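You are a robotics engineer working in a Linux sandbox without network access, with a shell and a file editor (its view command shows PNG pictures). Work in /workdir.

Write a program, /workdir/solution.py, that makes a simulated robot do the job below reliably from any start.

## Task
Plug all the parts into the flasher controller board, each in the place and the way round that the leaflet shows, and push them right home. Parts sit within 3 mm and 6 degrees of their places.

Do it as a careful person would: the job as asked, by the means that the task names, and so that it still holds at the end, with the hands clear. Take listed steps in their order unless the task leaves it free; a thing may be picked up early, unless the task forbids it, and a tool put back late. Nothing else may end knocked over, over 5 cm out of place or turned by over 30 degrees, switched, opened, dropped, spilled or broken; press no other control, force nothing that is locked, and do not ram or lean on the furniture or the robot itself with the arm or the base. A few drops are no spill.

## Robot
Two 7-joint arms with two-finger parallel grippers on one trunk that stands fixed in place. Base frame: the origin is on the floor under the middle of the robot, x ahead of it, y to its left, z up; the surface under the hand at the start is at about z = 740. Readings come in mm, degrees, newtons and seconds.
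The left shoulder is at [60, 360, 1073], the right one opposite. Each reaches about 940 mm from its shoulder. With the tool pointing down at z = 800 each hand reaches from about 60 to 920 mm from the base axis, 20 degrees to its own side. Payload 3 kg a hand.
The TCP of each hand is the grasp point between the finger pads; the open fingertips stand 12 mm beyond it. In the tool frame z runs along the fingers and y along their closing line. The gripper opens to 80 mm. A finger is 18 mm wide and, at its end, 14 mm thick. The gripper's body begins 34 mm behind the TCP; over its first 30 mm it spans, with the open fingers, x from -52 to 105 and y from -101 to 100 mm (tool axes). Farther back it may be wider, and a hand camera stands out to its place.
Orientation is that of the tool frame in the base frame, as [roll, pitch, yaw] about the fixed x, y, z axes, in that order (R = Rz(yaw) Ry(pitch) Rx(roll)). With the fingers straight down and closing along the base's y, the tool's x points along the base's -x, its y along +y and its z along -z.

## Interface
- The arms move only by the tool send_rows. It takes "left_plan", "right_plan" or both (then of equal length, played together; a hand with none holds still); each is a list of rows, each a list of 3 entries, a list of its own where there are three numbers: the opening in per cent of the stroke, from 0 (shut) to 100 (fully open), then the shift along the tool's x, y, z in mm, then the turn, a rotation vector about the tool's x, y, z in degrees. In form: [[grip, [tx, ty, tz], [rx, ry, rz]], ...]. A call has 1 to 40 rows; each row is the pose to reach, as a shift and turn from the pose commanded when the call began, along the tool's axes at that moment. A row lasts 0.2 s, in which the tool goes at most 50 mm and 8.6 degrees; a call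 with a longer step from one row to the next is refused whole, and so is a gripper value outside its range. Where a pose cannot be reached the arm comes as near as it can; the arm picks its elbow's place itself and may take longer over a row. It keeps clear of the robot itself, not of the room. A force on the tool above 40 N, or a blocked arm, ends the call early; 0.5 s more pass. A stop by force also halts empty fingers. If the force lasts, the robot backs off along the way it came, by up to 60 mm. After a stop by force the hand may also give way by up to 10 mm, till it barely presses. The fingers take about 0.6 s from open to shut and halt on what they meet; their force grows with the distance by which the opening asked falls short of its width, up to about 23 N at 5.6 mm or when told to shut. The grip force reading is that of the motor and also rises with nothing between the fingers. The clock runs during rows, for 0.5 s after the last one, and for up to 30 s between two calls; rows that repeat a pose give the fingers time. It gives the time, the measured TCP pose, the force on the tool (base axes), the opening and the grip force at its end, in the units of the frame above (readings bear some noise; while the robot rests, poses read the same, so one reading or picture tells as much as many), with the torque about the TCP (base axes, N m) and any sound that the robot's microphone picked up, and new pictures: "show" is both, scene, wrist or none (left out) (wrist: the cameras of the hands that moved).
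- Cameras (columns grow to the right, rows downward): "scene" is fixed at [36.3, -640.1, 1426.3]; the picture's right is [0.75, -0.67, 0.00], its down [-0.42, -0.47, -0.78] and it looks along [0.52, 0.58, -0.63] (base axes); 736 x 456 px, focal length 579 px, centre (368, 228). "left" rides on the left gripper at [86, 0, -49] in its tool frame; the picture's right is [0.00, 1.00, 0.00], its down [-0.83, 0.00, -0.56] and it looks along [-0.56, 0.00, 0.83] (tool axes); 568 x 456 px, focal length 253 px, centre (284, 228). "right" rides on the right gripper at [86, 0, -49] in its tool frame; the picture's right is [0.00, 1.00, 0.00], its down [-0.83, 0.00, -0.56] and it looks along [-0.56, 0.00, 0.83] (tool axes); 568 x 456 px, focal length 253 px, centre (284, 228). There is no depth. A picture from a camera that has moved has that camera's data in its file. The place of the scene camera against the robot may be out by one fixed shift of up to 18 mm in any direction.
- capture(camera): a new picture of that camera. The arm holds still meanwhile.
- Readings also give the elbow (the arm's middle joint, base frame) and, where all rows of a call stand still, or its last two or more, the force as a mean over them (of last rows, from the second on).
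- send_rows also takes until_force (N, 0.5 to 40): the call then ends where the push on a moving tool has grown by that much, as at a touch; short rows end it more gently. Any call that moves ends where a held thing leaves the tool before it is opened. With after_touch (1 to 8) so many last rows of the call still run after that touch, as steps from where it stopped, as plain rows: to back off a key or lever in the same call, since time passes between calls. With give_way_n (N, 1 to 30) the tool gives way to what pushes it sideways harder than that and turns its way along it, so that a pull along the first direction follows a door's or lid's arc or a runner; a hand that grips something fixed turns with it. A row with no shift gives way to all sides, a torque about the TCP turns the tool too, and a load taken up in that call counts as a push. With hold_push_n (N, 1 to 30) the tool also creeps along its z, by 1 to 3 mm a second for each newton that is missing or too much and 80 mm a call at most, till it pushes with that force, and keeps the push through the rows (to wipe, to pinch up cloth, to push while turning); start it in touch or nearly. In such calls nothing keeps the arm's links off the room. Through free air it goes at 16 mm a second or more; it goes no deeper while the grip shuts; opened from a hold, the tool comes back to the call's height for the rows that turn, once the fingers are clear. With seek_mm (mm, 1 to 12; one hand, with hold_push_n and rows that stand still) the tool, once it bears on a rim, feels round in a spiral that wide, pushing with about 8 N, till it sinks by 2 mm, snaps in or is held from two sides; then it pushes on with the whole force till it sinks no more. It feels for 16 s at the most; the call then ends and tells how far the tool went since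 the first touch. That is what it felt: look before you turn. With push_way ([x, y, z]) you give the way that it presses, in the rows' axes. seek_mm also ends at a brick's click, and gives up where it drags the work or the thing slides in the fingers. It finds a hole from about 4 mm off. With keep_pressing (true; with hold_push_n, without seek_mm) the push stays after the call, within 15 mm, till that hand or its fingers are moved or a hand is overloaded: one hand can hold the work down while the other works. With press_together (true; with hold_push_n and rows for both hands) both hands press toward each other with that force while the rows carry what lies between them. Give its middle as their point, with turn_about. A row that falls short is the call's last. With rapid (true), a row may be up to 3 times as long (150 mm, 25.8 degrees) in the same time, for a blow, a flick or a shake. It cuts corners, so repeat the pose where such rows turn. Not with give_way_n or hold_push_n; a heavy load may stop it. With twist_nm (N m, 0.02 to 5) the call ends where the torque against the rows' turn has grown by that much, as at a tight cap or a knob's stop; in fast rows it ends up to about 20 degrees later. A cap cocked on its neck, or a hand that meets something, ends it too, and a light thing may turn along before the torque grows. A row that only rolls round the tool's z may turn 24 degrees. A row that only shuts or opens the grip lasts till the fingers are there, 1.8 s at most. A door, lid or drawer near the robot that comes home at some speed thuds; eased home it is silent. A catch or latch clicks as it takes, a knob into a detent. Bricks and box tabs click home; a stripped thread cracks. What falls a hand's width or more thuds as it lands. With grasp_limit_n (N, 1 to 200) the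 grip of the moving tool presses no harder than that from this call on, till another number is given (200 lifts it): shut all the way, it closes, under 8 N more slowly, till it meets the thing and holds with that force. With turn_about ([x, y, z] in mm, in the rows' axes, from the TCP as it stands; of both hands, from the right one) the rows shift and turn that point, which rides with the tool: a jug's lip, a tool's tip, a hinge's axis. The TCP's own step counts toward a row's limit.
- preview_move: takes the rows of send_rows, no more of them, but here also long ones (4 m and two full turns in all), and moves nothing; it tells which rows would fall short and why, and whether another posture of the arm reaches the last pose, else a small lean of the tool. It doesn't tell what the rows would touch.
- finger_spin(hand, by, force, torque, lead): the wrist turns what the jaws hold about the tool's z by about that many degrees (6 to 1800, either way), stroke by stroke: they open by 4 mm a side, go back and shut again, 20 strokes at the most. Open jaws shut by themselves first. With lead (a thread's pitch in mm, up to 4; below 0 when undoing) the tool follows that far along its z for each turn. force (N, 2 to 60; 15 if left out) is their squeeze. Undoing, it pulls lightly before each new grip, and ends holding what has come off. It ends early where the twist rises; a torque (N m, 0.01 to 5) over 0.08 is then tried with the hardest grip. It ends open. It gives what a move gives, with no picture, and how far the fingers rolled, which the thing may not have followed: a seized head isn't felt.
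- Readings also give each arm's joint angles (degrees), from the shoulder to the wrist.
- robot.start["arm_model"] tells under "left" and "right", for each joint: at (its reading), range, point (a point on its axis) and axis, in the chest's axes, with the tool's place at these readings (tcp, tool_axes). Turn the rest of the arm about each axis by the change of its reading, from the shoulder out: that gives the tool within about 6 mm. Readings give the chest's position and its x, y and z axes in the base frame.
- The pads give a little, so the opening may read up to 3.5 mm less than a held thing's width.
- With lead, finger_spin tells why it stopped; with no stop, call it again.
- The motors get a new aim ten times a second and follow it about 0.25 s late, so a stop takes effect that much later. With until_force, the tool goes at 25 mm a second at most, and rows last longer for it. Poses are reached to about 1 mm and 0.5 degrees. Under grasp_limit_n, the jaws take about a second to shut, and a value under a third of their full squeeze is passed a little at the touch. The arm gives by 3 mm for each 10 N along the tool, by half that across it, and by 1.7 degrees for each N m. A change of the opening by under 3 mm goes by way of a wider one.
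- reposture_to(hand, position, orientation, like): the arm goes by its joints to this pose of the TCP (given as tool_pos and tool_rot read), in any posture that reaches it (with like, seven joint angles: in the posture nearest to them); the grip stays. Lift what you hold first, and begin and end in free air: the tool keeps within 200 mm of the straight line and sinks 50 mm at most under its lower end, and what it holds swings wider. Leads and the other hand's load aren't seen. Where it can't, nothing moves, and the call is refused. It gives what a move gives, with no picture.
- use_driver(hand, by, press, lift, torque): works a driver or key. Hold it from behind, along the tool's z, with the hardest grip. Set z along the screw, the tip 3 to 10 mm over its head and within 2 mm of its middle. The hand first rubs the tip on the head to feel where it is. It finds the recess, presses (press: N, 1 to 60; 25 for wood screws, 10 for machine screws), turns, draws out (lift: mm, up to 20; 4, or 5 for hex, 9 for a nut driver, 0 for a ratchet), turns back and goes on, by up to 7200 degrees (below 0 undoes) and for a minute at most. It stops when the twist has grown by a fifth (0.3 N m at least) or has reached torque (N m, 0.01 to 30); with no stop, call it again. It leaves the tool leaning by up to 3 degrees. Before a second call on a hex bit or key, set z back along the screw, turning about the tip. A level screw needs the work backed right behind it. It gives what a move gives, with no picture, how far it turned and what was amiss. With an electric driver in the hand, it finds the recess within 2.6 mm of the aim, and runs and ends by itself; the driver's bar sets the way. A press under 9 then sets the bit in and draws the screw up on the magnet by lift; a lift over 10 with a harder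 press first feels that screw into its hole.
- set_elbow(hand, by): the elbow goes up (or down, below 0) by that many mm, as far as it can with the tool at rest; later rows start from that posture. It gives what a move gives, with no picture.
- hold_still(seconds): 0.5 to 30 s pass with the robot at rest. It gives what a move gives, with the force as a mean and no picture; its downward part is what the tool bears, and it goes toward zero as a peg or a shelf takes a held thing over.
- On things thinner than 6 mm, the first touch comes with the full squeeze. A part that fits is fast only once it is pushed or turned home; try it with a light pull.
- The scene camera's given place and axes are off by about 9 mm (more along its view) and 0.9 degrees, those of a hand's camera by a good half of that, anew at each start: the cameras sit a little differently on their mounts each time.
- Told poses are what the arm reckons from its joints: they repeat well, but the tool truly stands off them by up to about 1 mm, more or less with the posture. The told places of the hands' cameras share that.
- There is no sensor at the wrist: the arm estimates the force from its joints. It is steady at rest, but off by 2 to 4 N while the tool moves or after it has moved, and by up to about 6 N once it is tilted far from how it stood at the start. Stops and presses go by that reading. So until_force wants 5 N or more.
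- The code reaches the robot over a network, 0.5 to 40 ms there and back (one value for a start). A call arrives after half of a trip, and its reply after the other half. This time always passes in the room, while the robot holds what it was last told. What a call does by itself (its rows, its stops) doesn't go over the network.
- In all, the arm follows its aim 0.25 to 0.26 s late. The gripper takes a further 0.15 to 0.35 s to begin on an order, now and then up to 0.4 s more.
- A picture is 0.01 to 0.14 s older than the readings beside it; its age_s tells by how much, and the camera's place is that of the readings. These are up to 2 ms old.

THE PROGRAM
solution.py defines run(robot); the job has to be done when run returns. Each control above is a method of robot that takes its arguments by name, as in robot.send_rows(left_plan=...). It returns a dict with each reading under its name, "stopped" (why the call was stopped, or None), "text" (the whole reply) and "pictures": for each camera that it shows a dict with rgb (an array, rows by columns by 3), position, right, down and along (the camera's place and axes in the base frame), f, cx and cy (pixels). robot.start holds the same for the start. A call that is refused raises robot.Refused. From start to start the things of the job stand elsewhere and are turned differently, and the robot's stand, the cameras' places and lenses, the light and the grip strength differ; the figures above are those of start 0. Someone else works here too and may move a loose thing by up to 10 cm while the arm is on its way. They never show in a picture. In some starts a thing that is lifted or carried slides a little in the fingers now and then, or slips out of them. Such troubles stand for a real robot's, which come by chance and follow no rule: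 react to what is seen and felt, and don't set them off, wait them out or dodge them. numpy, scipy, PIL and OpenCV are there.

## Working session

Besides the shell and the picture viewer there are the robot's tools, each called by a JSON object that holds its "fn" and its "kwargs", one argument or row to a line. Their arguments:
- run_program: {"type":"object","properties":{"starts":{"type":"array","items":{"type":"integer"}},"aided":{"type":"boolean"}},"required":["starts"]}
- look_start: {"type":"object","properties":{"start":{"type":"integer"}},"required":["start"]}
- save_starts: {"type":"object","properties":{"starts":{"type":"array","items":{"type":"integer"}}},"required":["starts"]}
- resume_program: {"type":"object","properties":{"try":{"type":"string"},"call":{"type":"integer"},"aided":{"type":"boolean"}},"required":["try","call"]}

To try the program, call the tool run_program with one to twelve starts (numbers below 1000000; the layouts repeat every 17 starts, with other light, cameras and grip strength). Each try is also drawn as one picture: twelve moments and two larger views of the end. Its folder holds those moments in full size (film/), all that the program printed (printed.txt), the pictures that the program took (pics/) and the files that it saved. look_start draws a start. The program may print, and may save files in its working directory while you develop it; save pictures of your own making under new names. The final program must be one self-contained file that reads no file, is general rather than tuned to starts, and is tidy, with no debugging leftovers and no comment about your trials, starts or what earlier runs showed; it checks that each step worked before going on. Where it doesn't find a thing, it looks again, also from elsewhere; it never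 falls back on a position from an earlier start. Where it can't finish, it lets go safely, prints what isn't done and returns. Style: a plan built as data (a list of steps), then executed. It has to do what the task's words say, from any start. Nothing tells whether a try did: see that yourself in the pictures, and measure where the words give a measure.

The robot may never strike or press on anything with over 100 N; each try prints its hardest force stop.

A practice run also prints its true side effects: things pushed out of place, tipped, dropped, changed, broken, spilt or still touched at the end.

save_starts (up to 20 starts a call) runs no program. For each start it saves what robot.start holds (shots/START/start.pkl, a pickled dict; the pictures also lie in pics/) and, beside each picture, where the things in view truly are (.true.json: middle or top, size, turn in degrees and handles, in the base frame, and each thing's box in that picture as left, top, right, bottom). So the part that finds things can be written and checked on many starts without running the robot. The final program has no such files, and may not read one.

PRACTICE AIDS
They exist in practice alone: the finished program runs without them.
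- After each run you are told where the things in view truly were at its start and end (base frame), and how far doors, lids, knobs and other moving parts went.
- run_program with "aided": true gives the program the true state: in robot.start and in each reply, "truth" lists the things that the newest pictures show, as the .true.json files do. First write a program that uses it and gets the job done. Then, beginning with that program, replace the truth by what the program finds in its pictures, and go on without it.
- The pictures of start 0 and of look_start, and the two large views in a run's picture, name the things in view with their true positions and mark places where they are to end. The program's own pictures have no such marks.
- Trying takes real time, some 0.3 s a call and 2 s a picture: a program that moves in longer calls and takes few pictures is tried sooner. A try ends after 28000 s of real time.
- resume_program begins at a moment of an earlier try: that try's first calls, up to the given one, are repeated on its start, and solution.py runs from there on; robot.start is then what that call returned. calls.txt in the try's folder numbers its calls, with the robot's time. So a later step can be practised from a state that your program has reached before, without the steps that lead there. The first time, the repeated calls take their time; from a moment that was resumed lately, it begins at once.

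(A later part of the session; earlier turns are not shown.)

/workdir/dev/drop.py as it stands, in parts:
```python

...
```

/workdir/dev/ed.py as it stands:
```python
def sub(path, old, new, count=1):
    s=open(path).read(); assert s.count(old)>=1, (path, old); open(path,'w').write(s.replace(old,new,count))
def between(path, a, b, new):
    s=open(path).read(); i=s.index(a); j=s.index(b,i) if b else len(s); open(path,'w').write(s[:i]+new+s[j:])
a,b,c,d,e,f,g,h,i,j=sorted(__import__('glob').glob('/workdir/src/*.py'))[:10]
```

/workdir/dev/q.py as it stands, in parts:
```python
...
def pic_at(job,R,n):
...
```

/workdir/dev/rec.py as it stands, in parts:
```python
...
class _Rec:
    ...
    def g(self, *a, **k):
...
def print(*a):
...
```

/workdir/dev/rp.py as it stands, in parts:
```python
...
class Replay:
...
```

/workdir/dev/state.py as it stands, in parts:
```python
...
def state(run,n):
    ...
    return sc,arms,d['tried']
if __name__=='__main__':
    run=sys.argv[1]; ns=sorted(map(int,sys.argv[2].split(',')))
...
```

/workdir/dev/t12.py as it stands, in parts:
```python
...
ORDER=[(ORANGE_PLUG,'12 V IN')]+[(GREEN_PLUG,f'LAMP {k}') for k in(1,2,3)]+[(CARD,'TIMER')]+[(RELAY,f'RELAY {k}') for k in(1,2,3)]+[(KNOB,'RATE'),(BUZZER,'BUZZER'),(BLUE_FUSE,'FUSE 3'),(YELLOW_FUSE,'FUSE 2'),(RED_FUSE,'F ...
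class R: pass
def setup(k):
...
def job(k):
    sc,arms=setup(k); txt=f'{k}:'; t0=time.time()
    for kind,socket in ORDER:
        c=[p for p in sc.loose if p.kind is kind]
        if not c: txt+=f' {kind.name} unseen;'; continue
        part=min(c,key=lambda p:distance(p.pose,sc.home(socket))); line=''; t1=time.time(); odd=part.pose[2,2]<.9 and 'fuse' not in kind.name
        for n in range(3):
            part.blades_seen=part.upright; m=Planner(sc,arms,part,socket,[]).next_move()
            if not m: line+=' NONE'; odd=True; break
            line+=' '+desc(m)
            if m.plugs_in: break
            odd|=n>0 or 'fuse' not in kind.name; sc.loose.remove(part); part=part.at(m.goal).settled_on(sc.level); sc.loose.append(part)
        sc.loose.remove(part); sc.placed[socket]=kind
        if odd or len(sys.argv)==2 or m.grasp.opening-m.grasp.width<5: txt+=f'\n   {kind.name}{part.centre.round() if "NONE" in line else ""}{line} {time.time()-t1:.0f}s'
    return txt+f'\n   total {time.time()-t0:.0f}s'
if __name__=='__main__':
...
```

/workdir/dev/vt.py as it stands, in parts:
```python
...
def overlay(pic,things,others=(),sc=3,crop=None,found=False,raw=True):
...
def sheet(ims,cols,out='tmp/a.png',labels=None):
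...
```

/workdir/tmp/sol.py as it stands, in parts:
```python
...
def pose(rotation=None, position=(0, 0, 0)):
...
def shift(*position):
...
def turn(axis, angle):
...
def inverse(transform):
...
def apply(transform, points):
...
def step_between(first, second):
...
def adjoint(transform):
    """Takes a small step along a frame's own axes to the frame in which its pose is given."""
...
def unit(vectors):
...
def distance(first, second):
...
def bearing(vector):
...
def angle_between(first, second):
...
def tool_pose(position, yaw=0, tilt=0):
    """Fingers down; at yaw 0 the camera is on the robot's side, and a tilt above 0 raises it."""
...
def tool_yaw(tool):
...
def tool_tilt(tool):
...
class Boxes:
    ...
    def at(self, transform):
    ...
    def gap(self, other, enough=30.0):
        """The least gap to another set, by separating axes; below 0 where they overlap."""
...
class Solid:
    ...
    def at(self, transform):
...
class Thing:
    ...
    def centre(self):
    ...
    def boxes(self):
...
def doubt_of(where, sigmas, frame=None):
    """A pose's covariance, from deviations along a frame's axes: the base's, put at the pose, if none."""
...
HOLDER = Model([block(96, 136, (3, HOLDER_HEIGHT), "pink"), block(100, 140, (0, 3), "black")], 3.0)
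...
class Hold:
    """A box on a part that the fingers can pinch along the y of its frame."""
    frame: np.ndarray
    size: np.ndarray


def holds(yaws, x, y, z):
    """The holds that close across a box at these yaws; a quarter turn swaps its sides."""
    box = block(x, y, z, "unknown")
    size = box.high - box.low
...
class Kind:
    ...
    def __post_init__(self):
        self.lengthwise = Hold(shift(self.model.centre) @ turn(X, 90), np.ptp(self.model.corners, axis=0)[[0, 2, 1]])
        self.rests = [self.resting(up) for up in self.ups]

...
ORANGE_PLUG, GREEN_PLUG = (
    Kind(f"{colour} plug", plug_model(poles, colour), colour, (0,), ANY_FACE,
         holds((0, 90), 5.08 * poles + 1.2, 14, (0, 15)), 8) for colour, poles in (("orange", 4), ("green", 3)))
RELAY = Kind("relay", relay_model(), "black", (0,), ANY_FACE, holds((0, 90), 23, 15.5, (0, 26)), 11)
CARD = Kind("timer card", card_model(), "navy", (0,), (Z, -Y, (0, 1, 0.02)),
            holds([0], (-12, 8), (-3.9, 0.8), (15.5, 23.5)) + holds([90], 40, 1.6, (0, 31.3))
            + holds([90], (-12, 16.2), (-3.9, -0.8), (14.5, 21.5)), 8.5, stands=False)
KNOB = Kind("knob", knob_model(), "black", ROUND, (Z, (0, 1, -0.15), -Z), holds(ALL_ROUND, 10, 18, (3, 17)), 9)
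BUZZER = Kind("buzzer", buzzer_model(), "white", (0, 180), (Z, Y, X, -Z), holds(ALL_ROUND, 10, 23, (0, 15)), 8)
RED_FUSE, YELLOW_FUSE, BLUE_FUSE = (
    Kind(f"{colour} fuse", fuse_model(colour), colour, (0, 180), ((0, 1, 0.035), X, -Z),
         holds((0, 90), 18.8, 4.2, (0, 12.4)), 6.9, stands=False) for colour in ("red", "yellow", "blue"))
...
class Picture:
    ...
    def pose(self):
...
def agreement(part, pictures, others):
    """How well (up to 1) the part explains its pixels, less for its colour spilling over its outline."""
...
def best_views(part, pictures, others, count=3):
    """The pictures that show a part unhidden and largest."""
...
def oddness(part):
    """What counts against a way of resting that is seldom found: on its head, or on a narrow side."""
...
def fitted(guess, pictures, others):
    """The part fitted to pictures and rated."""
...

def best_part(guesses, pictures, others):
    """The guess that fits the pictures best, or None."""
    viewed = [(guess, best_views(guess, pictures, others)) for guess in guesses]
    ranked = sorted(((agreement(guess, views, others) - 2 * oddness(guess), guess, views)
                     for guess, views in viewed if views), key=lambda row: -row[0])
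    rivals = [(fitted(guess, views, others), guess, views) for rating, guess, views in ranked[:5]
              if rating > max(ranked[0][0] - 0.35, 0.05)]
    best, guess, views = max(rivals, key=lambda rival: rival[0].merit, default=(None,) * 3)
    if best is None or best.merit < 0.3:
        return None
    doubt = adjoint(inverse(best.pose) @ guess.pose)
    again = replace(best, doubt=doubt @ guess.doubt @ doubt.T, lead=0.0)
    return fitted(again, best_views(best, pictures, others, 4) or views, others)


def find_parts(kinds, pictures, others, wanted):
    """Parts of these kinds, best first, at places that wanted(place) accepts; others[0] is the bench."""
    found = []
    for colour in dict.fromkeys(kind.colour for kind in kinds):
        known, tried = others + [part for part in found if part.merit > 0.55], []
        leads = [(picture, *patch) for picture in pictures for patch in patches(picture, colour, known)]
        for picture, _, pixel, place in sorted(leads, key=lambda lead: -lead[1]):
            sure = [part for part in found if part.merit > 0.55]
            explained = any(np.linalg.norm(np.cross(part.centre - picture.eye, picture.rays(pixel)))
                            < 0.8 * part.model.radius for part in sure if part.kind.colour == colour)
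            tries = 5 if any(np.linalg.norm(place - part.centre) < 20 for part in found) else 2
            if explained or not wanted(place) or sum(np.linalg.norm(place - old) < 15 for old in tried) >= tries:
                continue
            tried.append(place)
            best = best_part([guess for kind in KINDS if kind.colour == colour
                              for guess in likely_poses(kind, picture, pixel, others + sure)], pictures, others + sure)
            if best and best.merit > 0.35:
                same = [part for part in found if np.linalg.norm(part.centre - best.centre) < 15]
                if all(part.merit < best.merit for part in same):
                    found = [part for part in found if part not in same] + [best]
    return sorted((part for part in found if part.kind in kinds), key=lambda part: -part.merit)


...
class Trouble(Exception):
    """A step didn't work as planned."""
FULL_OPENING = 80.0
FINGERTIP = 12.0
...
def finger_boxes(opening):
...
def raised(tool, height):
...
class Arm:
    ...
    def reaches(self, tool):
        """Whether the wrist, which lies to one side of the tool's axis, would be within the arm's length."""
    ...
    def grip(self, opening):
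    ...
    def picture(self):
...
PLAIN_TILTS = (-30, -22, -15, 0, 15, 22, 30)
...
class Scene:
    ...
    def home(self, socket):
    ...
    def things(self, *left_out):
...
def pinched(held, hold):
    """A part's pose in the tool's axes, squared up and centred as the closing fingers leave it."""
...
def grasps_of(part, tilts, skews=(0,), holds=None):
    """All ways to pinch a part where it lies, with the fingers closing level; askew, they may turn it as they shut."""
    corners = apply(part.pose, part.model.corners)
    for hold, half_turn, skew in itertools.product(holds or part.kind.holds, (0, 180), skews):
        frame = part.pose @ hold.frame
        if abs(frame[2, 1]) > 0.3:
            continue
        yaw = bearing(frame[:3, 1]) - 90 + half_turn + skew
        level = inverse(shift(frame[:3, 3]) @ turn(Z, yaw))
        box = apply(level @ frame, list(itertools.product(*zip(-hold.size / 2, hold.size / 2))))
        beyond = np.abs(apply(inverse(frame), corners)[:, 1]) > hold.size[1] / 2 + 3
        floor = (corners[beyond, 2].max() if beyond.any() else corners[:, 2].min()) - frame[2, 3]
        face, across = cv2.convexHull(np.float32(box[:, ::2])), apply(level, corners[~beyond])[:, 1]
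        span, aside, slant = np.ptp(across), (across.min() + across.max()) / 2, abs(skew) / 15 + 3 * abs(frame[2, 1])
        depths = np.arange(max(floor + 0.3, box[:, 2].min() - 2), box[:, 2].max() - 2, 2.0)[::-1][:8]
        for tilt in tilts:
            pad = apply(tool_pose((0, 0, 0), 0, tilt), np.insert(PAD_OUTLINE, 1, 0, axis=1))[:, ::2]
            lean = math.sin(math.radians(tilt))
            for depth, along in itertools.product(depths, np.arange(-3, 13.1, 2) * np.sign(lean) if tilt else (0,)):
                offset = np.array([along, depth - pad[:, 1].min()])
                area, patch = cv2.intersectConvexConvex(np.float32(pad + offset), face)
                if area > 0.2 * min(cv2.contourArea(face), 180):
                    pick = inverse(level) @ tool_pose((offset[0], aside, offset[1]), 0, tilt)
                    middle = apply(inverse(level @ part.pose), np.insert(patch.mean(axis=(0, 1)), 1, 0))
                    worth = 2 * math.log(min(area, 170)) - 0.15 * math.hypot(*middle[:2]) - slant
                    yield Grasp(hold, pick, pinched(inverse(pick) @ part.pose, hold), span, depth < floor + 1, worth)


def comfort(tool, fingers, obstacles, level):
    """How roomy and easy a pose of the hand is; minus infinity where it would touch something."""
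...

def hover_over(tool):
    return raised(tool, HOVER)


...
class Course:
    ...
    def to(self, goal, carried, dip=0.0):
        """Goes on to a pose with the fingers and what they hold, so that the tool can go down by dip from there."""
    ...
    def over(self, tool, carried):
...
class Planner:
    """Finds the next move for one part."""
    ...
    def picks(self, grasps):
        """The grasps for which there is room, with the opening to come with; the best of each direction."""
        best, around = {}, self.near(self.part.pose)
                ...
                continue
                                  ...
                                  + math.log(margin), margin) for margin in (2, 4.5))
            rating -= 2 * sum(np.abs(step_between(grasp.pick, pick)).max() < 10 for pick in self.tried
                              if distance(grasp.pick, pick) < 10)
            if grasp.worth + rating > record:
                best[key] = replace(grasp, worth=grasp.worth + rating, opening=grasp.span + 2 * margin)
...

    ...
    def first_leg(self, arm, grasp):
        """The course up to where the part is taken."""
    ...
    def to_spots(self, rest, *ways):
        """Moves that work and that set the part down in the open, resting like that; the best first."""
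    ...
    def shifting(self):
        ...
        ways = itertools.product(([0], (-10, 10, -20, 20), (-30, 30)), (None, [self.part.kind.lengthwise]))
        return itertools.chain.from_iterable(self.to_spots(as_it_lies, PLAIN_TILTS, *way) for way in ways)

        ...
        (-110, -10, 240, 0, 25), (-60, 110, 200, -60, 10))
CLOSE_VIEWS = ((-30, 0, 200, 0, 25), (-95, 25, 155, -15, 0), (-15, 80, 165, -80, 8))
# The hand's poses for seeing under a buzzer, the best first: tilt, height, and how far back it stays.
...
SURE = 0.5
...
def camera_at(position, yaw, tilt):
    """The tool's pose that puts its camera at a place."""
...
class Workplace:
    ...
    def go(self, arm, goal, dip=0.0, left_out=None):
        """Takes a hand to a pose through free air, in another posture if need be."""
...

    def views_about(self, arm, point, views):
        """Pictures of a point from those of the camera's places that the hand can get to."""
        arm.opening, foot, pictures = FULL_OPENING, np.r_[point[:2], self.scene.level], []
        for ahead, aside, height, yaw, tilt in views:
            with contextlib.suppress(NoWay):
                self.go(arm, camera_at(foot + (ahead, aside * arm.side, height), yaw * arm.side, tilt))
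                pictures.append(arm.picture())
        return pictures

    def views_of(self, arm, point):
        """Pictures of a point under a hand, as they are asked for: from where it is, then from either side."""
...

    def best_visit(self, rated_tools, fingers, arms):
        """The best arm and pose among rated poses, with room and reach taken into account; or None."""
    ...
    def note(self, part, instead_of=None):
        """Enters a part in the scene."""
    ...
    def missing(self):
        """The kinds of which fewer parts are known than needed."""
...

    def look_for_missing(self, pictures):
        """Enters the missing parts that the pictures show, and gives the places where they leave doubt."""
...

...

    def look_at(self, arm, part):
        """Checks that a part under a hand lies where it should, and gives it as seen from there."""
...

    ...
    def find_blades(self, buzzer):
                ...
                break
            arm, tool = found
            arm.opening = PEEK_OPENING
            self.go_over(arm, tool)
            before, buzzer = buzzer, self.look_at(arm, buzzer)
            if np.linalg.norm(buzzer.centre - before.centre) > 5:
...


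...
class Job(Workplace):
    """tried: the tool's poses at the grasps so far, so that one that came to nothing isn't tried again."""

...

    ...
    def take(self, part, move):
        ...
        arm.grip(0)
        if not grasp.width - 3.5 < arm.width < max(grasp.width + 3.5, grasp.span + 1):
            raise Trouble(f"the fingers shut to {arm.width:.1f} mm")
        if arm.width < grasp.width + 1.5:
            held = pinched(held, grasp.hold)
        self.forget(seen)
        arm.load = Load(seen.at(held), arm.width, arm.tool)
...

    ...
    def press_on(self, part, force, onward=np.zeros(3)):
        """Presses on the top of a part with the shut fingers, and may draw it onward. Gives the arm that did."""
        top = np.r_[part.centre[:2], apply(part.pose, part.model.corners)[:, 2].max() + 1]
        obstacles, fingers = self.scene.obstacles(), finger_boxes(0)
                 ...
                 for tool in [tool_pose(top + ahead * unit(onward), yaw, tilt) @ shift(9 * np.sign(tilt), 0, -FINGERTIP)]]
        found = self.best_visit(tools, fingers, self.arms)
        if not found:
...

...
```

```bash
cd /workdir; cat > dev/u4.py <<'E'
# parts that lie askew on the board: are they found?
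from state import *
from t12 import ORDER
CASES=[('014_start17',GREEN_PLUG,[151,153,155]),('014_start19',GREEN_PLUG,[64,66,68]),('014_start19',GREEN_PLUG,[115,117,119]),('014_start19',CARD,[172,174,176]),
('014_start20',GREEN_PLUG,[97,99]),('014_start20',BUZZER,[424,426,428]),('014_start21',CARD,[177,179,181]),('014_start23',RELAY,[240,242,244]),('014_start23',RELAY,[246,248,250]),('014_start23',RELAY,[362,364,366]),('014_start23',RELAY,[401,403,405]),
('014_start25',GREEN_PLUG,[120,122,124]),('014_start25',GREEN_PLUG,[190,192,194]),('014_start25',GREEN_PLUG,[196,198,200]),('014_start25',CARD,[275,277,279]),('014_start26',KNOB,[287,289,291]),
('015_start37',YELLOW_FUSE,[325,327,329]),('015_start37',YELLOW_FUSE,[431,433,435])]
class JJ: pass
def case(c):
    run,kind,ns=c; sc,arms,_=state(run,0); R=Replay(run); job=JJ(); job.arms=arms
    lines=open(f'runs/{run}/log.txt').read().split('\n'); done=sum('seat True' in l and int(l[1:l.index(']')])<ns[0] for l in lines)
    order=ORDER if run<'015' else [ORDER[4]]+ORDER[10:]
    for k,s in order[:done]:
        sc.placed[s]=k; cand=[p for p in sc.loose if p.kind is k]; sc.loose.remove(min(cand,key=lambda p:distance(p.pose,sc.home(s))))
    cand=[p for p in sc.loose if p.kind is kind]; sc.loose.remove(min(cand,key=lambda p:distance(p.pose,sc.home(order[done][1]))))
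    P=[pic_at(job,R,n) for n in ns]; t0=time.time()
    T=[t for t in R.log[ns[0]][2]['truth'] if kind.name.split()[-1] in t['name'] and kind.colour in t['name']+'navy black white' and 'socket' not in t['name'] and (t['tilt']>10)]
    F=sol.find_parts([kind],P,sc.things(),lambda p:True); out=f'{run} {ns[0]} {kind.name}:'
    for p in F[:1]:
        t=min(T,key=lambda t:math.dist(t['centre'],p.centre))
        out+=f" merit {p.merit:.2f} off {(p.centre-t['centre']).round(1)} tilt {angle_between(p.pose[:3,2],Z):.0f}/{t['tilt']} yaw {bearing(p.pose[:3,0]):.0f}/{t['yaw']} lead {p.lead:.1f}"
    return out+f' {time.time()-t0:.0f}s'
if __name__=='__main__':
    from multiprocessing import Pool
    with Pool(2) as pool:
        for o in pool.imap(case,CASES): print(o,flush=True)
E
timeout 550 python3 dev/u4.py
```

```text
multiprocessing.pool.RemoteTraceback: 
"""
Traceback (most recent call last):
  File "/workdir/dev/u4.py", line 15, in case
    cand=[p for p in sc.loose if p.kind is kind]; sc.loose.remove(min(cand,key=lambda p:distance(p.pose,sc.home(order[done][1]))))
                                                                  ~~~^^^^^^^^^^^^^^^^^^^^^^^^^^^^^^^^^^^^^^^^^^^^^^^^^^^^^^^^^^^^
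ValueError: min() iterable argument is empty
"""

The above exception was the direct cause of the following exception:

Traceback (most recent call last):
  File "/workdir/dev/u4.py", line 26, in <module>
    for o in pool.imap(case,CASES): print(o,flush=True)
             ~~~~~~~~~^^^^^^^^^^^^
ValueError: min() iterable argument is empty
```

```bash
cd /workdir; python3 - <<'E'
s=open('dev/u4.py').read()
s=s.replace("""done=sum('seat True' in l and int(l[1:l.index(']')])<ns[0] for l in lines)
    order=ORDER if run<'015' else [ORDER[4]]+ORDER[10:]""","""order=ORDER if run<'015' else [ORDER[4]]+ORDER[10:]
    done=max(i for i,(k,s) in enumerate(order) for l in lines if f'] {s} [' in l and int(l[1:l.index(']')])<ns[0])""")
s=s.replace("sc.placed[s]=k; cand=[p for p in sc.loose if p.kind is k]; sc.loose.remove(min(cand,key=lambda p:distance(p.pose,sc.home(s))))","sc.placed[s]=k; cand=[p for p in sc.loose if p.kind is k]; cand and sc.loose.remove(min(cand,key=lambda p:distance(p.pose,sc.home(s))))")
s=s.replace("kind]; sc.loose.remove(min(","kind]; cand and sc.loose.remove(min(")
open('dev/u4.py','w').write(s)
E
timeout 550 python3 dev/u4.py
```

```text
014_start17 151 green plug: 3s
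014_start19 64 green plug: 3s
014_start19 115 green plug: 4s
014_start19 172 timer card: 1s
014_start20 97 green plug: 2s
014_start20 424 buzzer: 2s
014_start21 177 timer card: 1s
014_start23 240 relay: 17s
014_start23 246 relay: 17s
014_start23 362 relay: 16s
014_start23 401 relay: 12s
014_start25 120 green plug: 3s
014_start25 190 green plug: 6s
014_start25 196 green plug: 2s
014_start25 275 timer card: 1s
014_start26 287 knob: 16s
015_start37 325 yellow fuse: 1s
015_start37 431 yellow fuse: 1s
```

```bash
cd /workdir; cat > dev/u5.py <<'E'
from u4 import *
run,kind,ns=CASES[0]; sc,arms,_=state(run,0); R=Replay(run); job=JJ(); job.arms=arms
P=[pic_at(job,R,n) for n in ns]
print(sc.board.pose, [(p.kind.name,p.centre.round()) for p in sc.loose], arms[0].camera.tint)
sheet([overlay(p,[sc.board],sc=1) for p in P],3,'tmp/a.png')
print([ (t['name'],t['centre']) for t in R.log[ns[0]][2]['truth']])
E
timeout 100 python3 dev/u5.py
```

```text
[[  0.     1.    -0.   533.22]
 [ -1.     0.     0.   -79.45]
 [  0.     0.     1.   767.08]
 [  0.     0.     0.     1.  ]] [('relay', array([650., 121., 759.])), ('yellow fuse', array([ 409., -195.,  743.])), ('knob', array([410.,  41., 750.])), ('red fuse', array([630., 158., 743.])), ('relay', array([656.,  33., 759.])), ('blue fuse', array([411., -73., 743.])), ('relay', array([341., -45., 759.])), ('green plug', array([438.,  79., 752.])), ('buzzer', array([ 415., -146.,  753.])), ('green plug', array([661.,  -3., 752.])), ('orange plug', array([ 418., -383.,  752.])), ('green plug', array([ 637., -298.,  752.])), ('timer card', array([ 575., -306.,  769.]))] [1.01 0.99 1.01]
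[('relay', [655.0, 32.0, 758.0]), ('red fuse', [629.0, 158.0, 742.0]), ('green terminal plug', [557.0, 1.0, 773.0]), ('relay', [650.0, 120.0, 758.0]), ('yellow fuse', [409.0, -195.0, 742.0]), ('green terminal plug', [577.0, 10.0, 779.0]), ('relay', [341.0, -45.0, 758.0]), ('blue fuse', [410.0, -74.0, 742.0]), ('green terminal plug', [637.0, -299.0, 751.0]), ('orange terminal plug', [577.0, -168.0, 780.0]), ('timer card', [573.0, -306.0, 769.0]), ('buzzer', [415.0, -147.0, 752.0]), ('black knob', [410.0, 41.0, 749.0]), ('parts holder', [533.0, 132.0, 748.0]), ('leaflet', [829.0, -45.0, 873.0]), ('parts holder', [531.0, -285.0, 748.0])]
```

View /workdir/tmp/a.png

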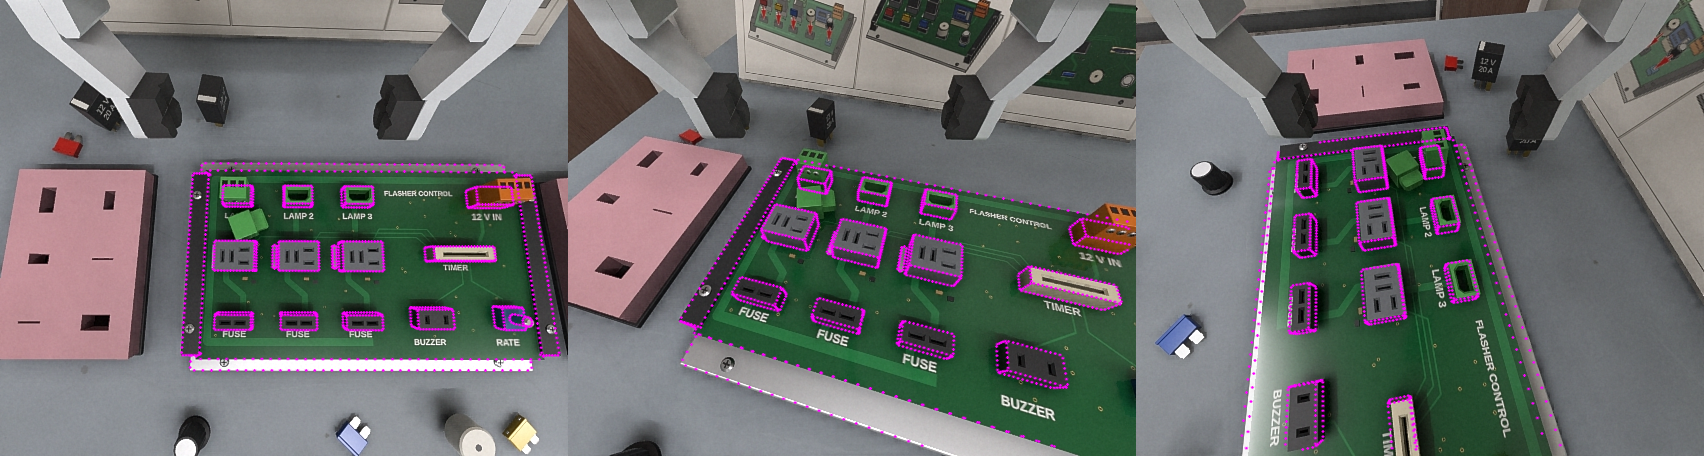

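```bash
cd /workdir; sed -i 's/run,kind,ns=c;/run,kind,ns=CASES[c];/; s/pool.imap(case,CASES)/pool.imap(case,[int(a) for a in sys.argv[1:]] or range(len(CASES)))/' dev/u4.py; timeout 550 python3 dev/u4.py
```

```text
014_start17 151 green plug: merit 0.77 off [-0.2  1.   0.8] tilt 89/90 yaw -158/-158.0 lead 3.5 3s
014_start19 64 green plug: merit 0.67 off [-0.5  0.   1. ] tilt 22/22 yaw -90/-90.0 lead 6.5 3s
014_start19 115 green plug: merit 0.87 off [-0.4 -0.4  0.4] tilt 90/90 yaw -4/-4.0 lead 5.3 4s
014_start19 172 timer card: merit 0.66 off [-0.2  0.3  1.7] tilt 23/22 yaw -89/-90.0 lead 1.5 1s
014_start20 97 green plug: merit 0.65 off [0.6 0.3 0.2] tilt 179/180 yaw 62/62.0 lead 1.7 2s
014_start20 424 buzzer: merit 0.87 off [0.3 0.  0.5] tilt 89/90 yaw -89/-92.0 lead 0.0 2s
014_start21 177 timer card: merit 0.89 off [-0.4 -0.   0.7] tilt 116/115 yaw -88/-88.0 lead 6.2 1s
014_start23 240 relay: merit 0.48 off [0.2 2.6 2.7] tilt 76/68 yaw 108/-58.0 lead 0.1 21s
014_start23 246 relay: merit 0.41 off [1.3 3.9 1.8] tilt 1/68 yaw 91/-58.0 lead 1.9 19s
014_start23 362 relay: merit 0.51 off [-13.9  -4.7   3.1] tilt 12/79 yaw -115/-40.0 lead 2.2 16s
014_start23 401 relay: merit 0.54 off [13.7 -3.2  4.5] tilt 99/74 yaw 80/-39.0 lead 0.1 12s
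014_start25 120 green plug: merit 0.77 off [-0.1  0.2  0.8] tilt 113/111 yaw -98/-99.0 lead 4.2 3s
014_start25 190 green plug: merit 0.48 off [0.1 3.9 3.8] tilt 4/34 yaw -90/-90.0 lead 6.2 6s
014_start25 196 green plug: merit 0.59 off [ 13.6 -16.7  -7.7] tilt 4/34 yaw 13/-90.0 lead 1.1 2s
014_start25 275 timer card: merit 0.84 off [-0.2  0.1  1.7] tilt 117/117 yaw -84/-84.0 lead 6.2 1s
014_start26 287 knob: merit 0.80 off [ 0.6 -0.3  0.5] tilt 12/13 yaw -3/-128.0 lead 0.0 16s
015_start37 325 yellow fuse: merit 0.62 off [-0.8  0.2 -0.8] tilt 88/152 yaw -86/-95.0 lead 0.0 1s
015_start37 431 yellow fuse: merit 0.78 off [ 1.9  0.2 -4. ] tilt 88/121 yaw -88/-90.0 lead 0.0 1s
```

```bash
cd /workdir; cp -r src tmp/src_v5; cat > dev/e5.py <<'E'
from ed import *
between(f,'def best_part(','def find_parts(','''def leanings(part):
    """Guesses of how a part may lean on something instead of resting level."""
    level_axes = [unit(axis * (1, 1, 0)) for axis in part.pose[:3, :3].T if abs(axis[2]) < 0.6]
    for axis, angle in itertools.product(level_axes, (-25, 25)):
        where = shift(part.centre) @ turn(axis, angle) @ shift(-part.centre) @ part.pose
        yield part.at(where, doubt_of(where, (4, 4, 4, 12, 12, 12), shift(part.centre)))


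def refined(guesses, pictures, others):
    """The likeliest of some guesses, fitted to the pictures but with their first doubt; the best first."""
    viewed = [(guess, best_views(guess, pictures, others)) for guess in guesses]
    ranked = sorted(((agreement(guess, views, others) - 2 * oddness(guess), guess, views)
                     for guess, views in viewed if views), key=lambda row: -row[0])
    rivals = [(fitted(guess, views, others), guess) for rating, guess, views in ranked[:5]
              if rating > max(ranked[0][0] - 0.35, 0.05)]
    return sorted((replace(part, doubt=axes @ guess.doubt @ axes.T, lead=0.0) for part, guess in rivals
                   for axes in [adjoint(inverse(part.pose) @ guess.pose)] if part.merit > 0.3), key=lambda part: -part.merit)


def best_part(guesses, pictures, others):
    """The guess that fits the pictures best, or None. Beside other things it may also lean."""
    rivals = refined(guesses, pictures, others)
    if not rivals:
        return None
    best = rivals[0]
    if best.merit < 0.8 and min(best.boxes.gap(thing.boxes) for thing in others[1:]) < 4:
        leaning = [part for rival in rivals[:3] for part in refined(leanings(rival), pictures, others)]
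        best = max([best] + [replace(part, merit=part.merit - 0.04) for part in leaning], key=lambda part: part.merit)
    return fitted(best, best_views(best, pictures, others, 4) or pictures[:1], others)


''')
E
cd dev; python3 e5.py; cd ..; timeout 570 python3 dev/u4.py
```

```text
014_start17 151 green plug: merit 0.77 off [-0.2  1.   0.8] tilt 89/90 yaw -158/-158.0 lead 3.5 6s
014_start19 64 green plug: merit 0.66 off [-0.6  0.   1. ] tilt 22/22 yaw -90/-90.0 lead 6.4 4s
014_start19 115 green plug: merit 0.87 off [-0.4 -0.4  0.4] tilt 90/90 yaw -4/-4.0 lead 5.3 4s
014_start19 172 timer card: merit 0.66 off [-0.2  0.3  1.7] tilt 23/22 yaw -89/-90.0 lead 1.5 1s
014_start20 97 green plug: merit 0.65 off [0.6 0.3 0.2] tilt 179/180 yaw 62/62.0 lead 1.7 4s
014_start20 424 buzzer: merit 0.87 off [0.3 0.  0.5] tilt 89/90 yaw -89/-92.0 lead 0.0 2s
014_start21 177 timer card: merit 0.89 off [-0.4 -0.   0.7] tilt 116/115 yaw -88/-88.0 lead 6.2 4s
014_start23 240 relay: merit 0.63 off [0.3 0.9 1.8] tilt 70/68 yaw -59/-58.0 lead 0.4 14s
014_start23 246 relay: merit 0.41 off [1.3 3.9 1.8] tilt 1/68 yaw 91/-58.0 lead 1.9 19s
014_start23 362 relay: merit 0.51 off [-13.9  -4.7   3.1] tilt 12/79 yaw -115/-40.0 lead 2.2 17s
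014_start23 401 relay: merit 0.54 off [13.7 -3.2  4.5] tilt 99/74 yaw 80/-39.0 lead 0.1 12s
014_start25 120 green plug: merit 0.77 off [-0.1  0.2  0.8] tilt 113/111 yaw -98/-99.0 lead 4.2 5s
014_start25 190 green plug: merit 0.75 off [0.1 0.2 1.4] tilt 34/34 yaw -91/-90.0 lead 7.5 11s
014_start25 196 green plug: merit 0.64 off [ 11.  -14.3  -6.7] tilt 21/34 yaw -178/-90.0 lead 0.1 3s
014_start25 275 timer card: merit 0.84 off [-0.2  0.1  1.7] tilt 117/117 yaw -84/-84.0 lead 6.2 1s
014_start26 287 knob: merit 0.80 off [ 0.5 -0.3  0.5] tilt 12/13 yaw -5/-128.0 lead 0.0 21s
015_start37 325 yellow fuse: merit 0.76 off [ 0.3  0.3 -0.6] tilt 150/152 yaw 87/-95.0 lead 0.0 3s
015_start37 431 yellow fuse: merit 0.88 off [-0.2 -0.1  1. ] tilt 124/121 yaw -88/-90.0 lead 0.0 3s
```

```bash
cd /workdir; python3 - <<'E'
s=open('dev/u4.py').read()
s=s.replace("    return out+f' {time","    if os.environ.get('SHOW'): sheet([overlay(p,F[:1],sc.things(),sc=3,crop=60) for p in P],3,f'tmp/m{c}.png')\n    return out+f' {time")
open('dev/u4.py','w').write(s)
E
SHOW=1 timeout 570 python3 dev/u4.py 8 9 10 13; python3 -c "
import cv2,numpy as np
cv2.imwrite('tmp/a.png',np.vstack([cv2.imread(f'tmp/m{c}.png') for c in (8,9,10,13)]))"; grep -n "" runs/014_start23/log.txt | sed -n '/DROP relay/,$p' | head -50 | cut -c1-150
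```

```text
014_start23 246 relay: merit 0.41 off [1.3 3.9 1.8] tilt 1/68 yaw 91/-58.0 lead 1.9 20s
014_start23 362 relay: merit 0.51 off [-13.9  -4.7   3.1] tilt 12/79 yaw -115/-40.0 lead 2.2 18s
014_start23 401 relay: merit 0.54 off [13.7 -3.2  4.5] tilt 99/74 yaw 80/-39.0 lead 0.1 13s
014_start25 196 green plug: merit 0.64 off [ 11.  -14.3  -6.7] tilt 21/34 yaw -178/-90.0 lead 0.1 3s
59:[236]   DROP relay [542. 164. 850.]
60:[236] !! relay into RELAY 2: dropped for practice
61:[244]   looked 3 missing ['relay'] last ('yellow fuse', array([ 536., -193.,  742.]), np.float64(0.77))
62:[250]   looked 3 missing ['relay'] last ('yellow fuse', array([ 536., -193.,  742.]), np.float64(0.77))
63:[258]   looked 3 missing ['relay'] last ('yellow fuse', array([ 536., -193.,  742.]), np.float64(0.77))
64:[266]   looked 3 missing ['relay'] last ('yellow fuse', array([ 536., -193.,  742.]), np.float64(0.77))
65:[272]   looked 3 missing ['relay'] last ('yellow fuse', array([ 536., -193.,  742.]), np.float64(0.77))
66:[278]   looked 3 missing ['relay'] last ('yellow fuse', array([ 536., -193.,  742.]), np.float64(0.77))
67:[284]   looked 3 missing ['relay'] last ('yellow fuse', array([ 536., -193.,  742.]), np.float64(0.77))
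68:[288]   looked 2 missing [] last ('relay', array([ 619., -277.,  748.]), np.float64(0.52))
69:[288] RELAY 2 [383. 105. 759.] up 1.0 l>(-32,-0|-90,-1 w16+9)
70:[292]   look [ 1.1 -0.2 -0.5] merit 1.04 lead 3.9 calls 1
71:[298]   held [-0.  -0.1 -0.9] [-0.   0.2  0. ] true [ 0.8 -0.4  0.1]
72:[301]   push False off [-0.5  1.8 10.6]  seek
73:[304]   held [ 0.3 -0.2 -0.1] [-0.3  0.1  0.4] true [-0.3 -0.1  0.2]
74:[307]   push False off [-1.7  1.9 10.7]  seek
75:[310]   held [ 0.1 -0.2 -0.1] [-0.   0.4  0.6] true [-0.5 -0.   0.3]
76:[313]   push False off [ 0.3  4.3 10.7]  seek
77:[314] !! relay into RELAY 2: it doesn't go in
78:[319]   put back at [385. 104. 774.]
79:[327]   looked 3 missing [] last ('relay', array([385., 104., 759.]), np.float64(0.94))
80:[327] RELAY 2 [385. 104. 759.] up 1.0 l>(-31,-0|-90,-0 w16+9)
81:[331]   look [ 0.3 -0.4 -0.6] merit 0.99 lead 4.1 calls 1
82:[337]   held [ 0.  -0.1 -0.1] [-0.3  0.6  0.3] true [ 0.2 -0.6 -0.1]
83:[340]   push False off [-0.9  1.5 10.2]  seek
84:[343]   held [ 0.1 -0.2 -0.1] [0.2 0.1 0.5] true [ 0.1 -0.8  0.7]
85:[346]   push False off [-0.5  0.7 10.1]  seek
86:[349]   held [ 0.3 -0.1 -0.1] [ 0.7  0.2 -0.3] true [ 0.3 -0.6  0.6]
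87:[352]   push False off [-1.7  1.4  6.4]  seek
88:[353] !! relay into RELAY 2: it doesn't go in
89:[358]   put back at [386. 104. 783.]
90:[366]   looked 3 missing [] last ('relay', array([385., 104., 759.]), np.float64(0.91))
91:[366] RELAY 2 [385. 104. 759.] up 1.0 l>(59,-0|-0,-0 w23+9)
92:[370]   look [ 0.1  1.  -0.6] merit 1.02 lead 3.8 calls 1
93:[376]   held [-0.5 -0.2 -0.5] [-0.1  1.2 -0.2] true [ 1.  -0.2  0.8]
94:[379]   push False off [0.1 0.7 7.2]  
95:[382]   held [-0.1  0.   0.1] [ 0.  -0.1 -0.1] true [ 1.5 -0.7  0.3]
96:[385]   push False off [0.6 0.6 7.5]  
97:[388]   held [0. 0. 0.] [ 0.   0.  -0.1] true [ 1.4 -0.3  0.1]
98:[391]   push False off [-2.7  0.3 10.7]  seek
99:[392] !! relay into RELAY 2: it doesn't go in
100:[397]   put back at [384. 106. 777.]
101:[405]   looked 3 missing [] last ('relay', array([385., 105., 759.]), np.float64(0.91))
102:[405] RELAY 2 [385. 105. 759.] up 1.0 l>(-211,-0|90,0 w16+9)
103:[409]   look [-1.3  0.7 -0.7] merit 0.99 lead 4.0 calls 1
104:[416]   held [-0.1 -0.3 -0.4] [-0.4  0.1  0.6] true [1.6 0.8 0.2]
105:[419]   push False off [-2.9 -1.1 10.3]  seek
106:[422]   held [ 0.2 -0.5 -0.9] [-1.4 -1.6  0.5] true [1.1 1.2 0.9]
107:[425]   push False off [0.3 1.  7.2]  
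108:[428]   held [ 0.6 -0.4 -0.1] [-1.   0.7  0.7] true [0.2 1.7 1. ]
```

View /workdir/tmp/a.png

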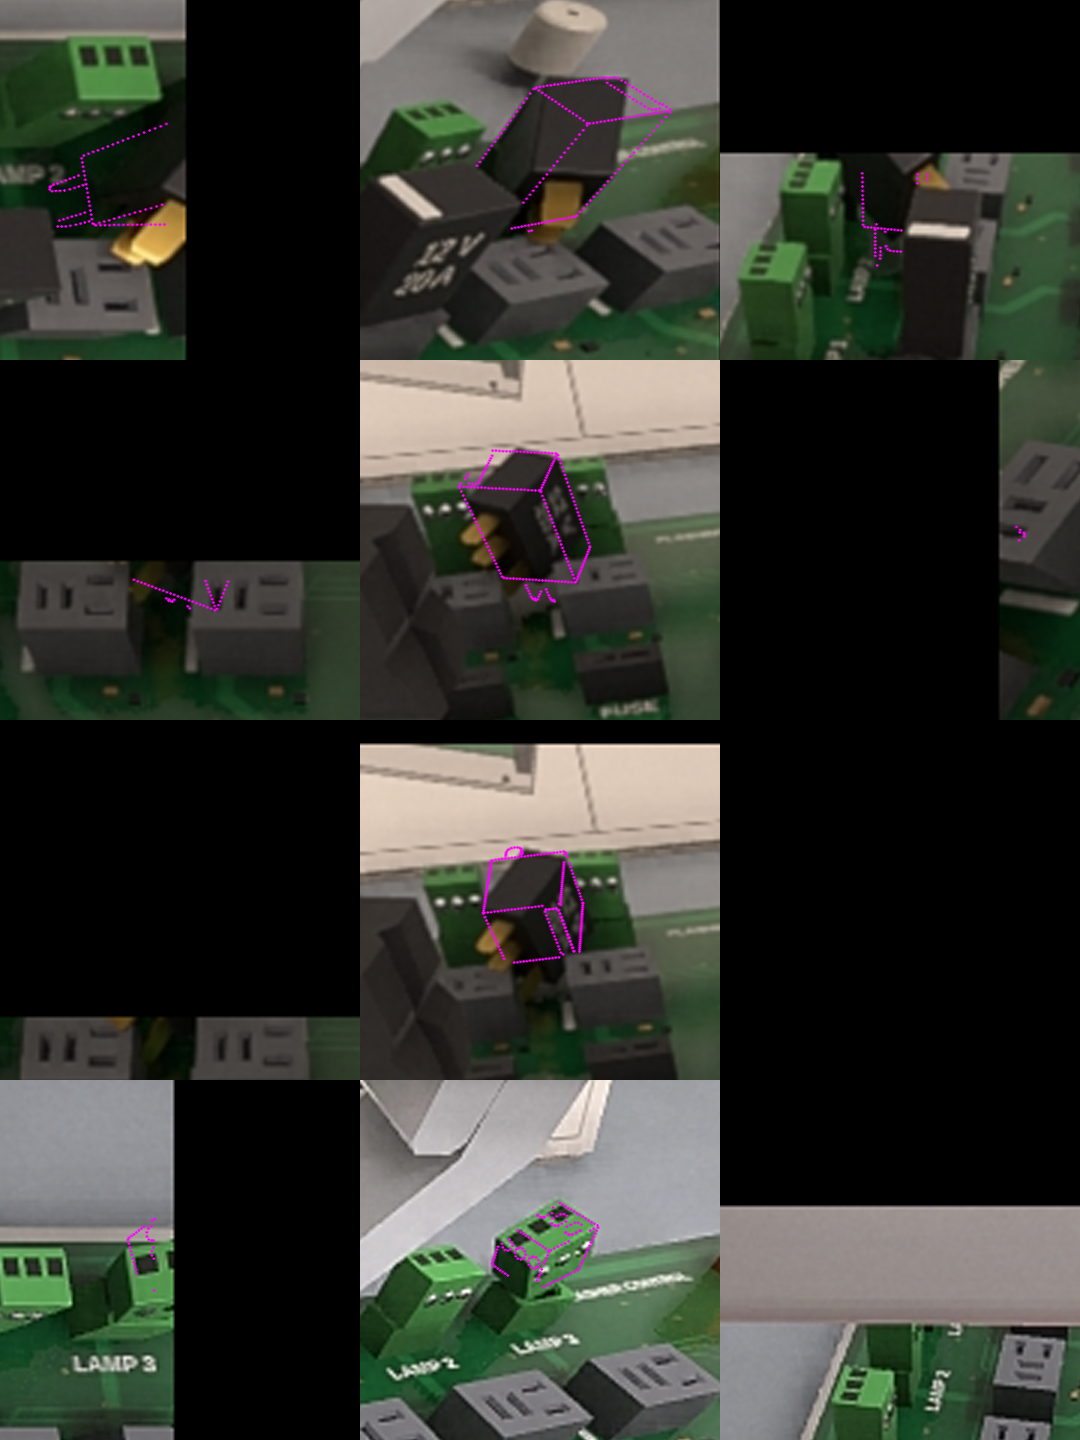

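```bash
cd /workdir; cat > dev/u5.py <<'E'
from u4 import *
run='014_start23'; sc,arms,_=state(run,0); R=Replay(run); job=JJ(); job.arms=arms
ns=[n for n in range(285,289) if R.log[n][0]=='capture']; P=[pic_at(job,R,n) for n in ns]
sc,_,_=state(run,288); fake=[p for p in sc.loose if p.kind is RELAY and p.centre[1]<-250]
F=sol.find_parts([RELAY],P,sc.things(*fake),lambda p:True); print([(p.centre.round(),p.merit) for p in F])
sheet([overlay(p,fake,sc=3,crop=70) for p in P],2,'tmp/a.png')
E
timeout 100 python3 dev/u5.py
```

```text
[(array([ 619., -277.,  748.]), np.float64(0.5237438034822928))]
```

View /workdir/tmp/a.png

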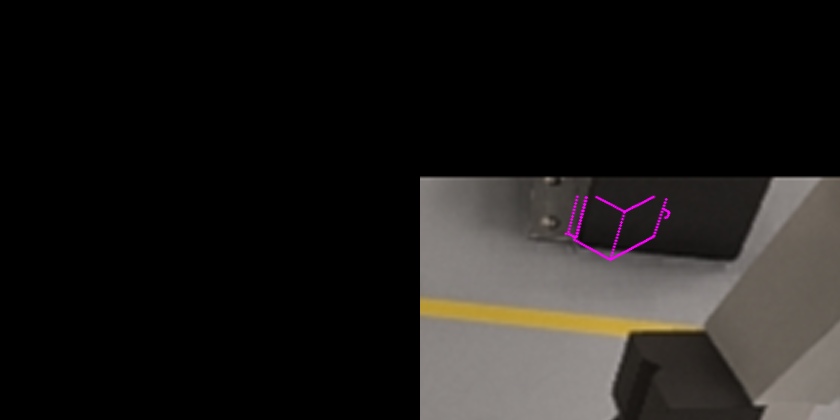

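```bash
cd /workdir; cat > dev/e6.py <<'E'
from ed import *
# search
sub(i,'''CLOSE_VIEWS = ((-30, 0, 200, 0, 25), (-95, 25, 155, -15, 0), (-15, 80, 165, -80, 8))''',
'''CLOSE_VIEWS = ((-30, 0, 200, 0, 25), (-95, 25, 155, -15, 0), (-15, 80, 165, -80, 8),
               (-140, -20, 160, 10, -8), (-120, 80, 150, -35, -10), (-200, 30, 170, -10, -15))''')
between(i,'    def views_about(','    def views_of(','''    def views_about(self, arm, point, views):
        """Pictures of a point, as they are asked for, from those of the camera's places that the hand can get to."""
        arm.opening, foot = FULL_OPENING, np.r_[point[:2], self.scene.level]
        for ahead, aside, height, yaw, tilt in views:
            with contextlib.suppress(NoWay):
                self.go(arm, camera_at(foot + (ahead, aside * arm.side, height), yaw * arm.side, tilt))
                yield arm.picture()

''')
between(i,'    def look_for_missing(','    def look_at(','''    def look_for_missing(self, pictures, aim=None):
        """Enters the missing parts that the pictures show, and gives the places where they leave doubt."""
        doubts = []
        for part in find_parts(self.missing(), pictures, self.scene.things(), self.in_work_area):
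            glimpsed = aim is not None and math.dist(part.centre[:2], aim[:2]) > 50
            if part.merit <= SURE + 0.25 * glimpsed:
                doubts.append(part.centre)
            elif part.kind in self.missing():
                self.note(part)
        return doubts

    def search(self):
        """Looks for the missing parts from close by: at the leads, on the holders, then all over."""
        places = [*self.leads, *(thing.centre for thing in self.scene.fittings if thing.model is HOLDER)]
        grid = apply(self.scene.board.pose, list(itertools.product((-330, -110, 110, 330), (-170, 0, 160), [0])))
        places += sorted(grid, key=lambda place: np.linalg.norm(place - [*places, grid[0]][0]))
        visited, self.leads = [], []
        while places and self.missing() and len(visited) < 30:
            aim = places.pop(0)
            if all(math.dist(aim[:2], other[:2]) > 30 for other in visited):
                visited.append(aim)
                views = self.views_about(self.arms[int(aim[1] < 0)], aim, CLOSE_VIEWS)
                places[:0] = self.look_for_missing(list(itertools.islice(views, 3)), aim)

''')
# planner
sub(h,"if area > 0.2 * min(cv2.contourArea(face), 180):","if area > (0.2 + abs(skew) / 60) * min(cv2.contourArea(face), 180):")
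sub(h,"return itertools.chain.from_iterable(self.to_spots(as_it_lies, PLAIN_TILTS, *way) for way in ways)","return itertools.chain.from_iterable(self.to_spots(raised(as_it_lies, 1), PLAIN_TILTS, *way) for way in ways)")
sub(h,'''            rating -= 2 * sum(np.abs(step_between(grasp.pick, pick)).max() < 10 for pick in self.tried
                              if distance(grasp.pick, pick) < 10)
''','''            rating -= 2 * repeats(grasp.pick, self.tried)
''')
sub(h,'''def hover_over(tool):''','''def repeats(tool, tried):
    """How many of the poses tried are much like this one."""
    return sum(np.abs(step_between(tool, other)).max() < 10 for other in tried if distance(tool, other) < 10)


def hover_over(tool):''')
# job
sub(j,'''        if not grasp.width - 3.5 < arm.width < max(grasp.width + 3.5, grasp.span + 1):
            raise Trouble(f"the fingers shut to {arm.width:.1f} mm")
        if arm.width < grasp.width + 1.5:
            held = pinched(held, grasp.hold)
''','''        if not grasp.hold.least < arm.width < max(grasp.width + 3.5, grasp.span + 1):
            raise Trouble(f"the fingers shut to {arm.width:.1f} mm")
        if arm.width < grasp.width + 1.5:
            held = pinched(held, grasp.hold)
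        if arm.width < grasp.width - 3.5:
            held = held @ shift(0, 0, -part.kind.depth / 2)
''')
sub(c,'''    """A box on a part that the fingers can pinch along the y of its frame."""
    frame: np.ndarray
    size: np.ndarray
''','''    """A box on a part that the fingers can pinch along the y of its frame.

    thin: how much of it may pass under a finger, as blades do.
    """
    frame: np.ndarray
    size: np.ndarray
    thin: float = 0.0
''')
sub(c,'''        self.lengthwise = Hold(shift(self.model.centre) @ turn(X, 90), np.ptp(self.model.corners, axis=0)[[0, 2, 1]])
''','''        size = np.ptp(self.model.corners, axis=0)
        self.lengthwise = Hold(shift(self.model.centre) @ turn(X, 90), size[[0, 2, 1]], self.depth)
''')
sub(j,"if not grasp.hold.least < arm.width <","if not grasp.width - grasp.hold.thin - 3.5 < arm.width <")
sub(j,"held = held @ shift(0, 0, -part.kind.depth / 2)","held = held @ shift(0, 0, -grasp.hold.thin / 2)")
between(j,"        top = np.r_[part.centre[:2], apply(part.pose","        found = self.best_visit(tools, fingers, self.arms)",'''        top = np.r_[part.centre[:2], apply(part.pose, part.model.corners)[:, 2].max() - 1]
        obstacles, fingers = self.scene.obstacles(), finger_boxes(0)
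        ways = ((0, 0), (0, 4), (0, 8), (-20, 0), (20, 0), (35, 0))
        tools = [(comfort(shift(onward) @ tool, fingers, obstacles, self.scene.level)
                  - ahead / 4 - abs(tilt) / 10 - 3 * repeats(tool, self.tried), tool)
                 for yaw, (tilt, ahead) in itertools.product(range(0, 360, 15), ways)
                 for tool in [tool_pose(top + ahead * unit(onward), yaw, tilt) @ shift(9 * np.sign(tilt), 0, -FINGERTIP)]]
''')
sub(j,'''        arm, tool = found
        arm.grip(0)
''','''        arm, tool = found
        self.tried.append(tool)
        arm.grip(0)
''')
sub(j,'"""tried: the tool\'s poses at the grasps so far, so that one that came to nothing isn\'t tried again."""','"""tried: the tool\'s poses on the parts so far, so that one that came to nothing isn\'t tried again."""')
E
cd dev; python3 e6.py; cd ..; timeout 570 python3 dev/t12.py
```

```text
0:
   total 10s
1:
   green plug r~(-171,15|-0,15 w16+9 20) l>(-0,-0|0,0 w16+9 21) 1s
   total 6s
2:
   total 12s
3:
   relay l~(-6,-30|-45,60 w23+9 18) l>(45,-0|-90,-0 w16+9 21) 1s
   total 5s
4:
   relay l~(1,-30|-135,60 w23+9 18) l>(45,-0|0,0 w23+9 21) 1s
   total 6s
5: relay unseen;
   blue fuse l~(34,-0|-0,-0 w19+9 18) l~(0,-0|0,-0 w19+9 18) l~(0,-0|0,-0 w19+9 18) 8s
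   total 28s
6:
   green plug l~(69,15|0,15 w16+9 17) l>(90,-0|-90,-0 w14+9 21) 3s
   yellow fuse r~(-74,-0|0,-0 w19+9 18) r~(0,-0|-90,-0 w19+9 18) r>(90,-30|-180,58 w19+9 12) 16s
   total 27s
7:
   green plug l~(-107,-0|0,-0 w16+9 18) l>(-0,-0|0,0 w16+9 21) 3s
   green plug l~(-32,-33|-270,57 w14+9 15) r>(90,-0|-90,-0 w14+9 21) 1s
   total 19s
8: timer card unseen;
   total 11s
9:
   green plug l~(-92,-0|-0,-0 w14+9 20) l>(-180,-27|90,63 w14+9 14) 3s
   total 9s
10:
   green plug l~(-104,-15|0,-15 w16+9 17) r~(0,-30|90,60 w16+9 15) l>(-90,-0|0,0 w16+9 21) 4s
   total 7s
11:
   green plug l~(-9,-0|-270,0 w16+9 21) l~(-90,-33|90,57 w16+9 14) l>(-90,-0|-0,-0 w16+9 21) 4s
   green plug r~(-89,-0|0,0 w14+9 21) r>(90,-0|-0,-0 w16+9 21) 2s
   yellow fuse[805. -32. 743.] NONE 0s
   total 9s
12:
   total 4s
13:
   total 21s
14:
   green plug l~(-6,-0|-90,0 w16+9 20) r~(90,-33|-90,57 w16+9 15) r>(0,-0|90,0 w14+9 21) 3s
   total 6s
15:
   total 4s
16:
   total 4s
```

```bash
cd /workdir; for k in 5 6 11; do grep -n "FUSE\|!!" runs/013_start$k/log.txt | cut -c1-130; echo; done; cat > dev/u1.py <<'E'
from t12 import *
k=int(sys.argv[1]); upto_=int(sys.argv[2])
sc,arms=setup(k)
for kind,socket in ORDER[:upto_]:
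    c=[p for p in sc.loose if p.kind is kind]
    if c: part=min(c,key=lambda p:distance(p.pose,sc.home(socket))); sc.loose.remove(part); sc.placed[socket]=kind
kind,socket=ORDER[upto_]; part=[p for p in sc.loose if p.kind is kind][0]; print(part.kind.name,part.centre.round(1),round(bearing(part.pose[:3,0])),part.pose[2,:3].round(2))
print([ (('H' if t.model is HOLDER else 'L'), t.pose[:3,3].round(), round(bearing(t.pose[:3,0]))) for t in sc.fittings], sc.board.pose[:3,3].round())
P=Planner(sc,arms,part,socket,[])
for name,holds in (('n',None),('L',[part.kind.lengthwise])):
  for skew in (0,-10,10,-20,20,-30,30):
    G=P.picks(list(grasps_of(part,(-38,-30,-22,-15,-8,0,8,15,22,30,38),[skew],holds)))
    print(name,skew,[(round(tool_yaw(g.pick)),round(tool_tilt(g.pick)),round(g.worth),''.join(a.name[0] for a in arms if a.reaches(g.pick) and P.first_leg(a,g))) for g in G])
E
timeout 250 python3 dev/u1.py 11 11
```

```text
yellow fuse [805.  -32.3 742.7] -143 [-0.    1.    0.03]
[('H', array([683., 232., 740.]), 90), ('H', array([ 669., -178.,  740.]), 85), ('L', array([901.,  32., 740.]), -90)] [683.  20. 767.]
n 0 []
n -10 []
n 10 []
n -20 []
n 20 []
n -30 []
n 30 []
L 0 []
L -10 []
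L 10 []
L -20 []
L 20 []
L -30 []
L 30 []grep: runs/013_start5/log.txt: No such file or directory
grep: runs/013_start6/log.txt: No such file or directory
grep: runs/013_start11/log.txt: No such file or directory
```

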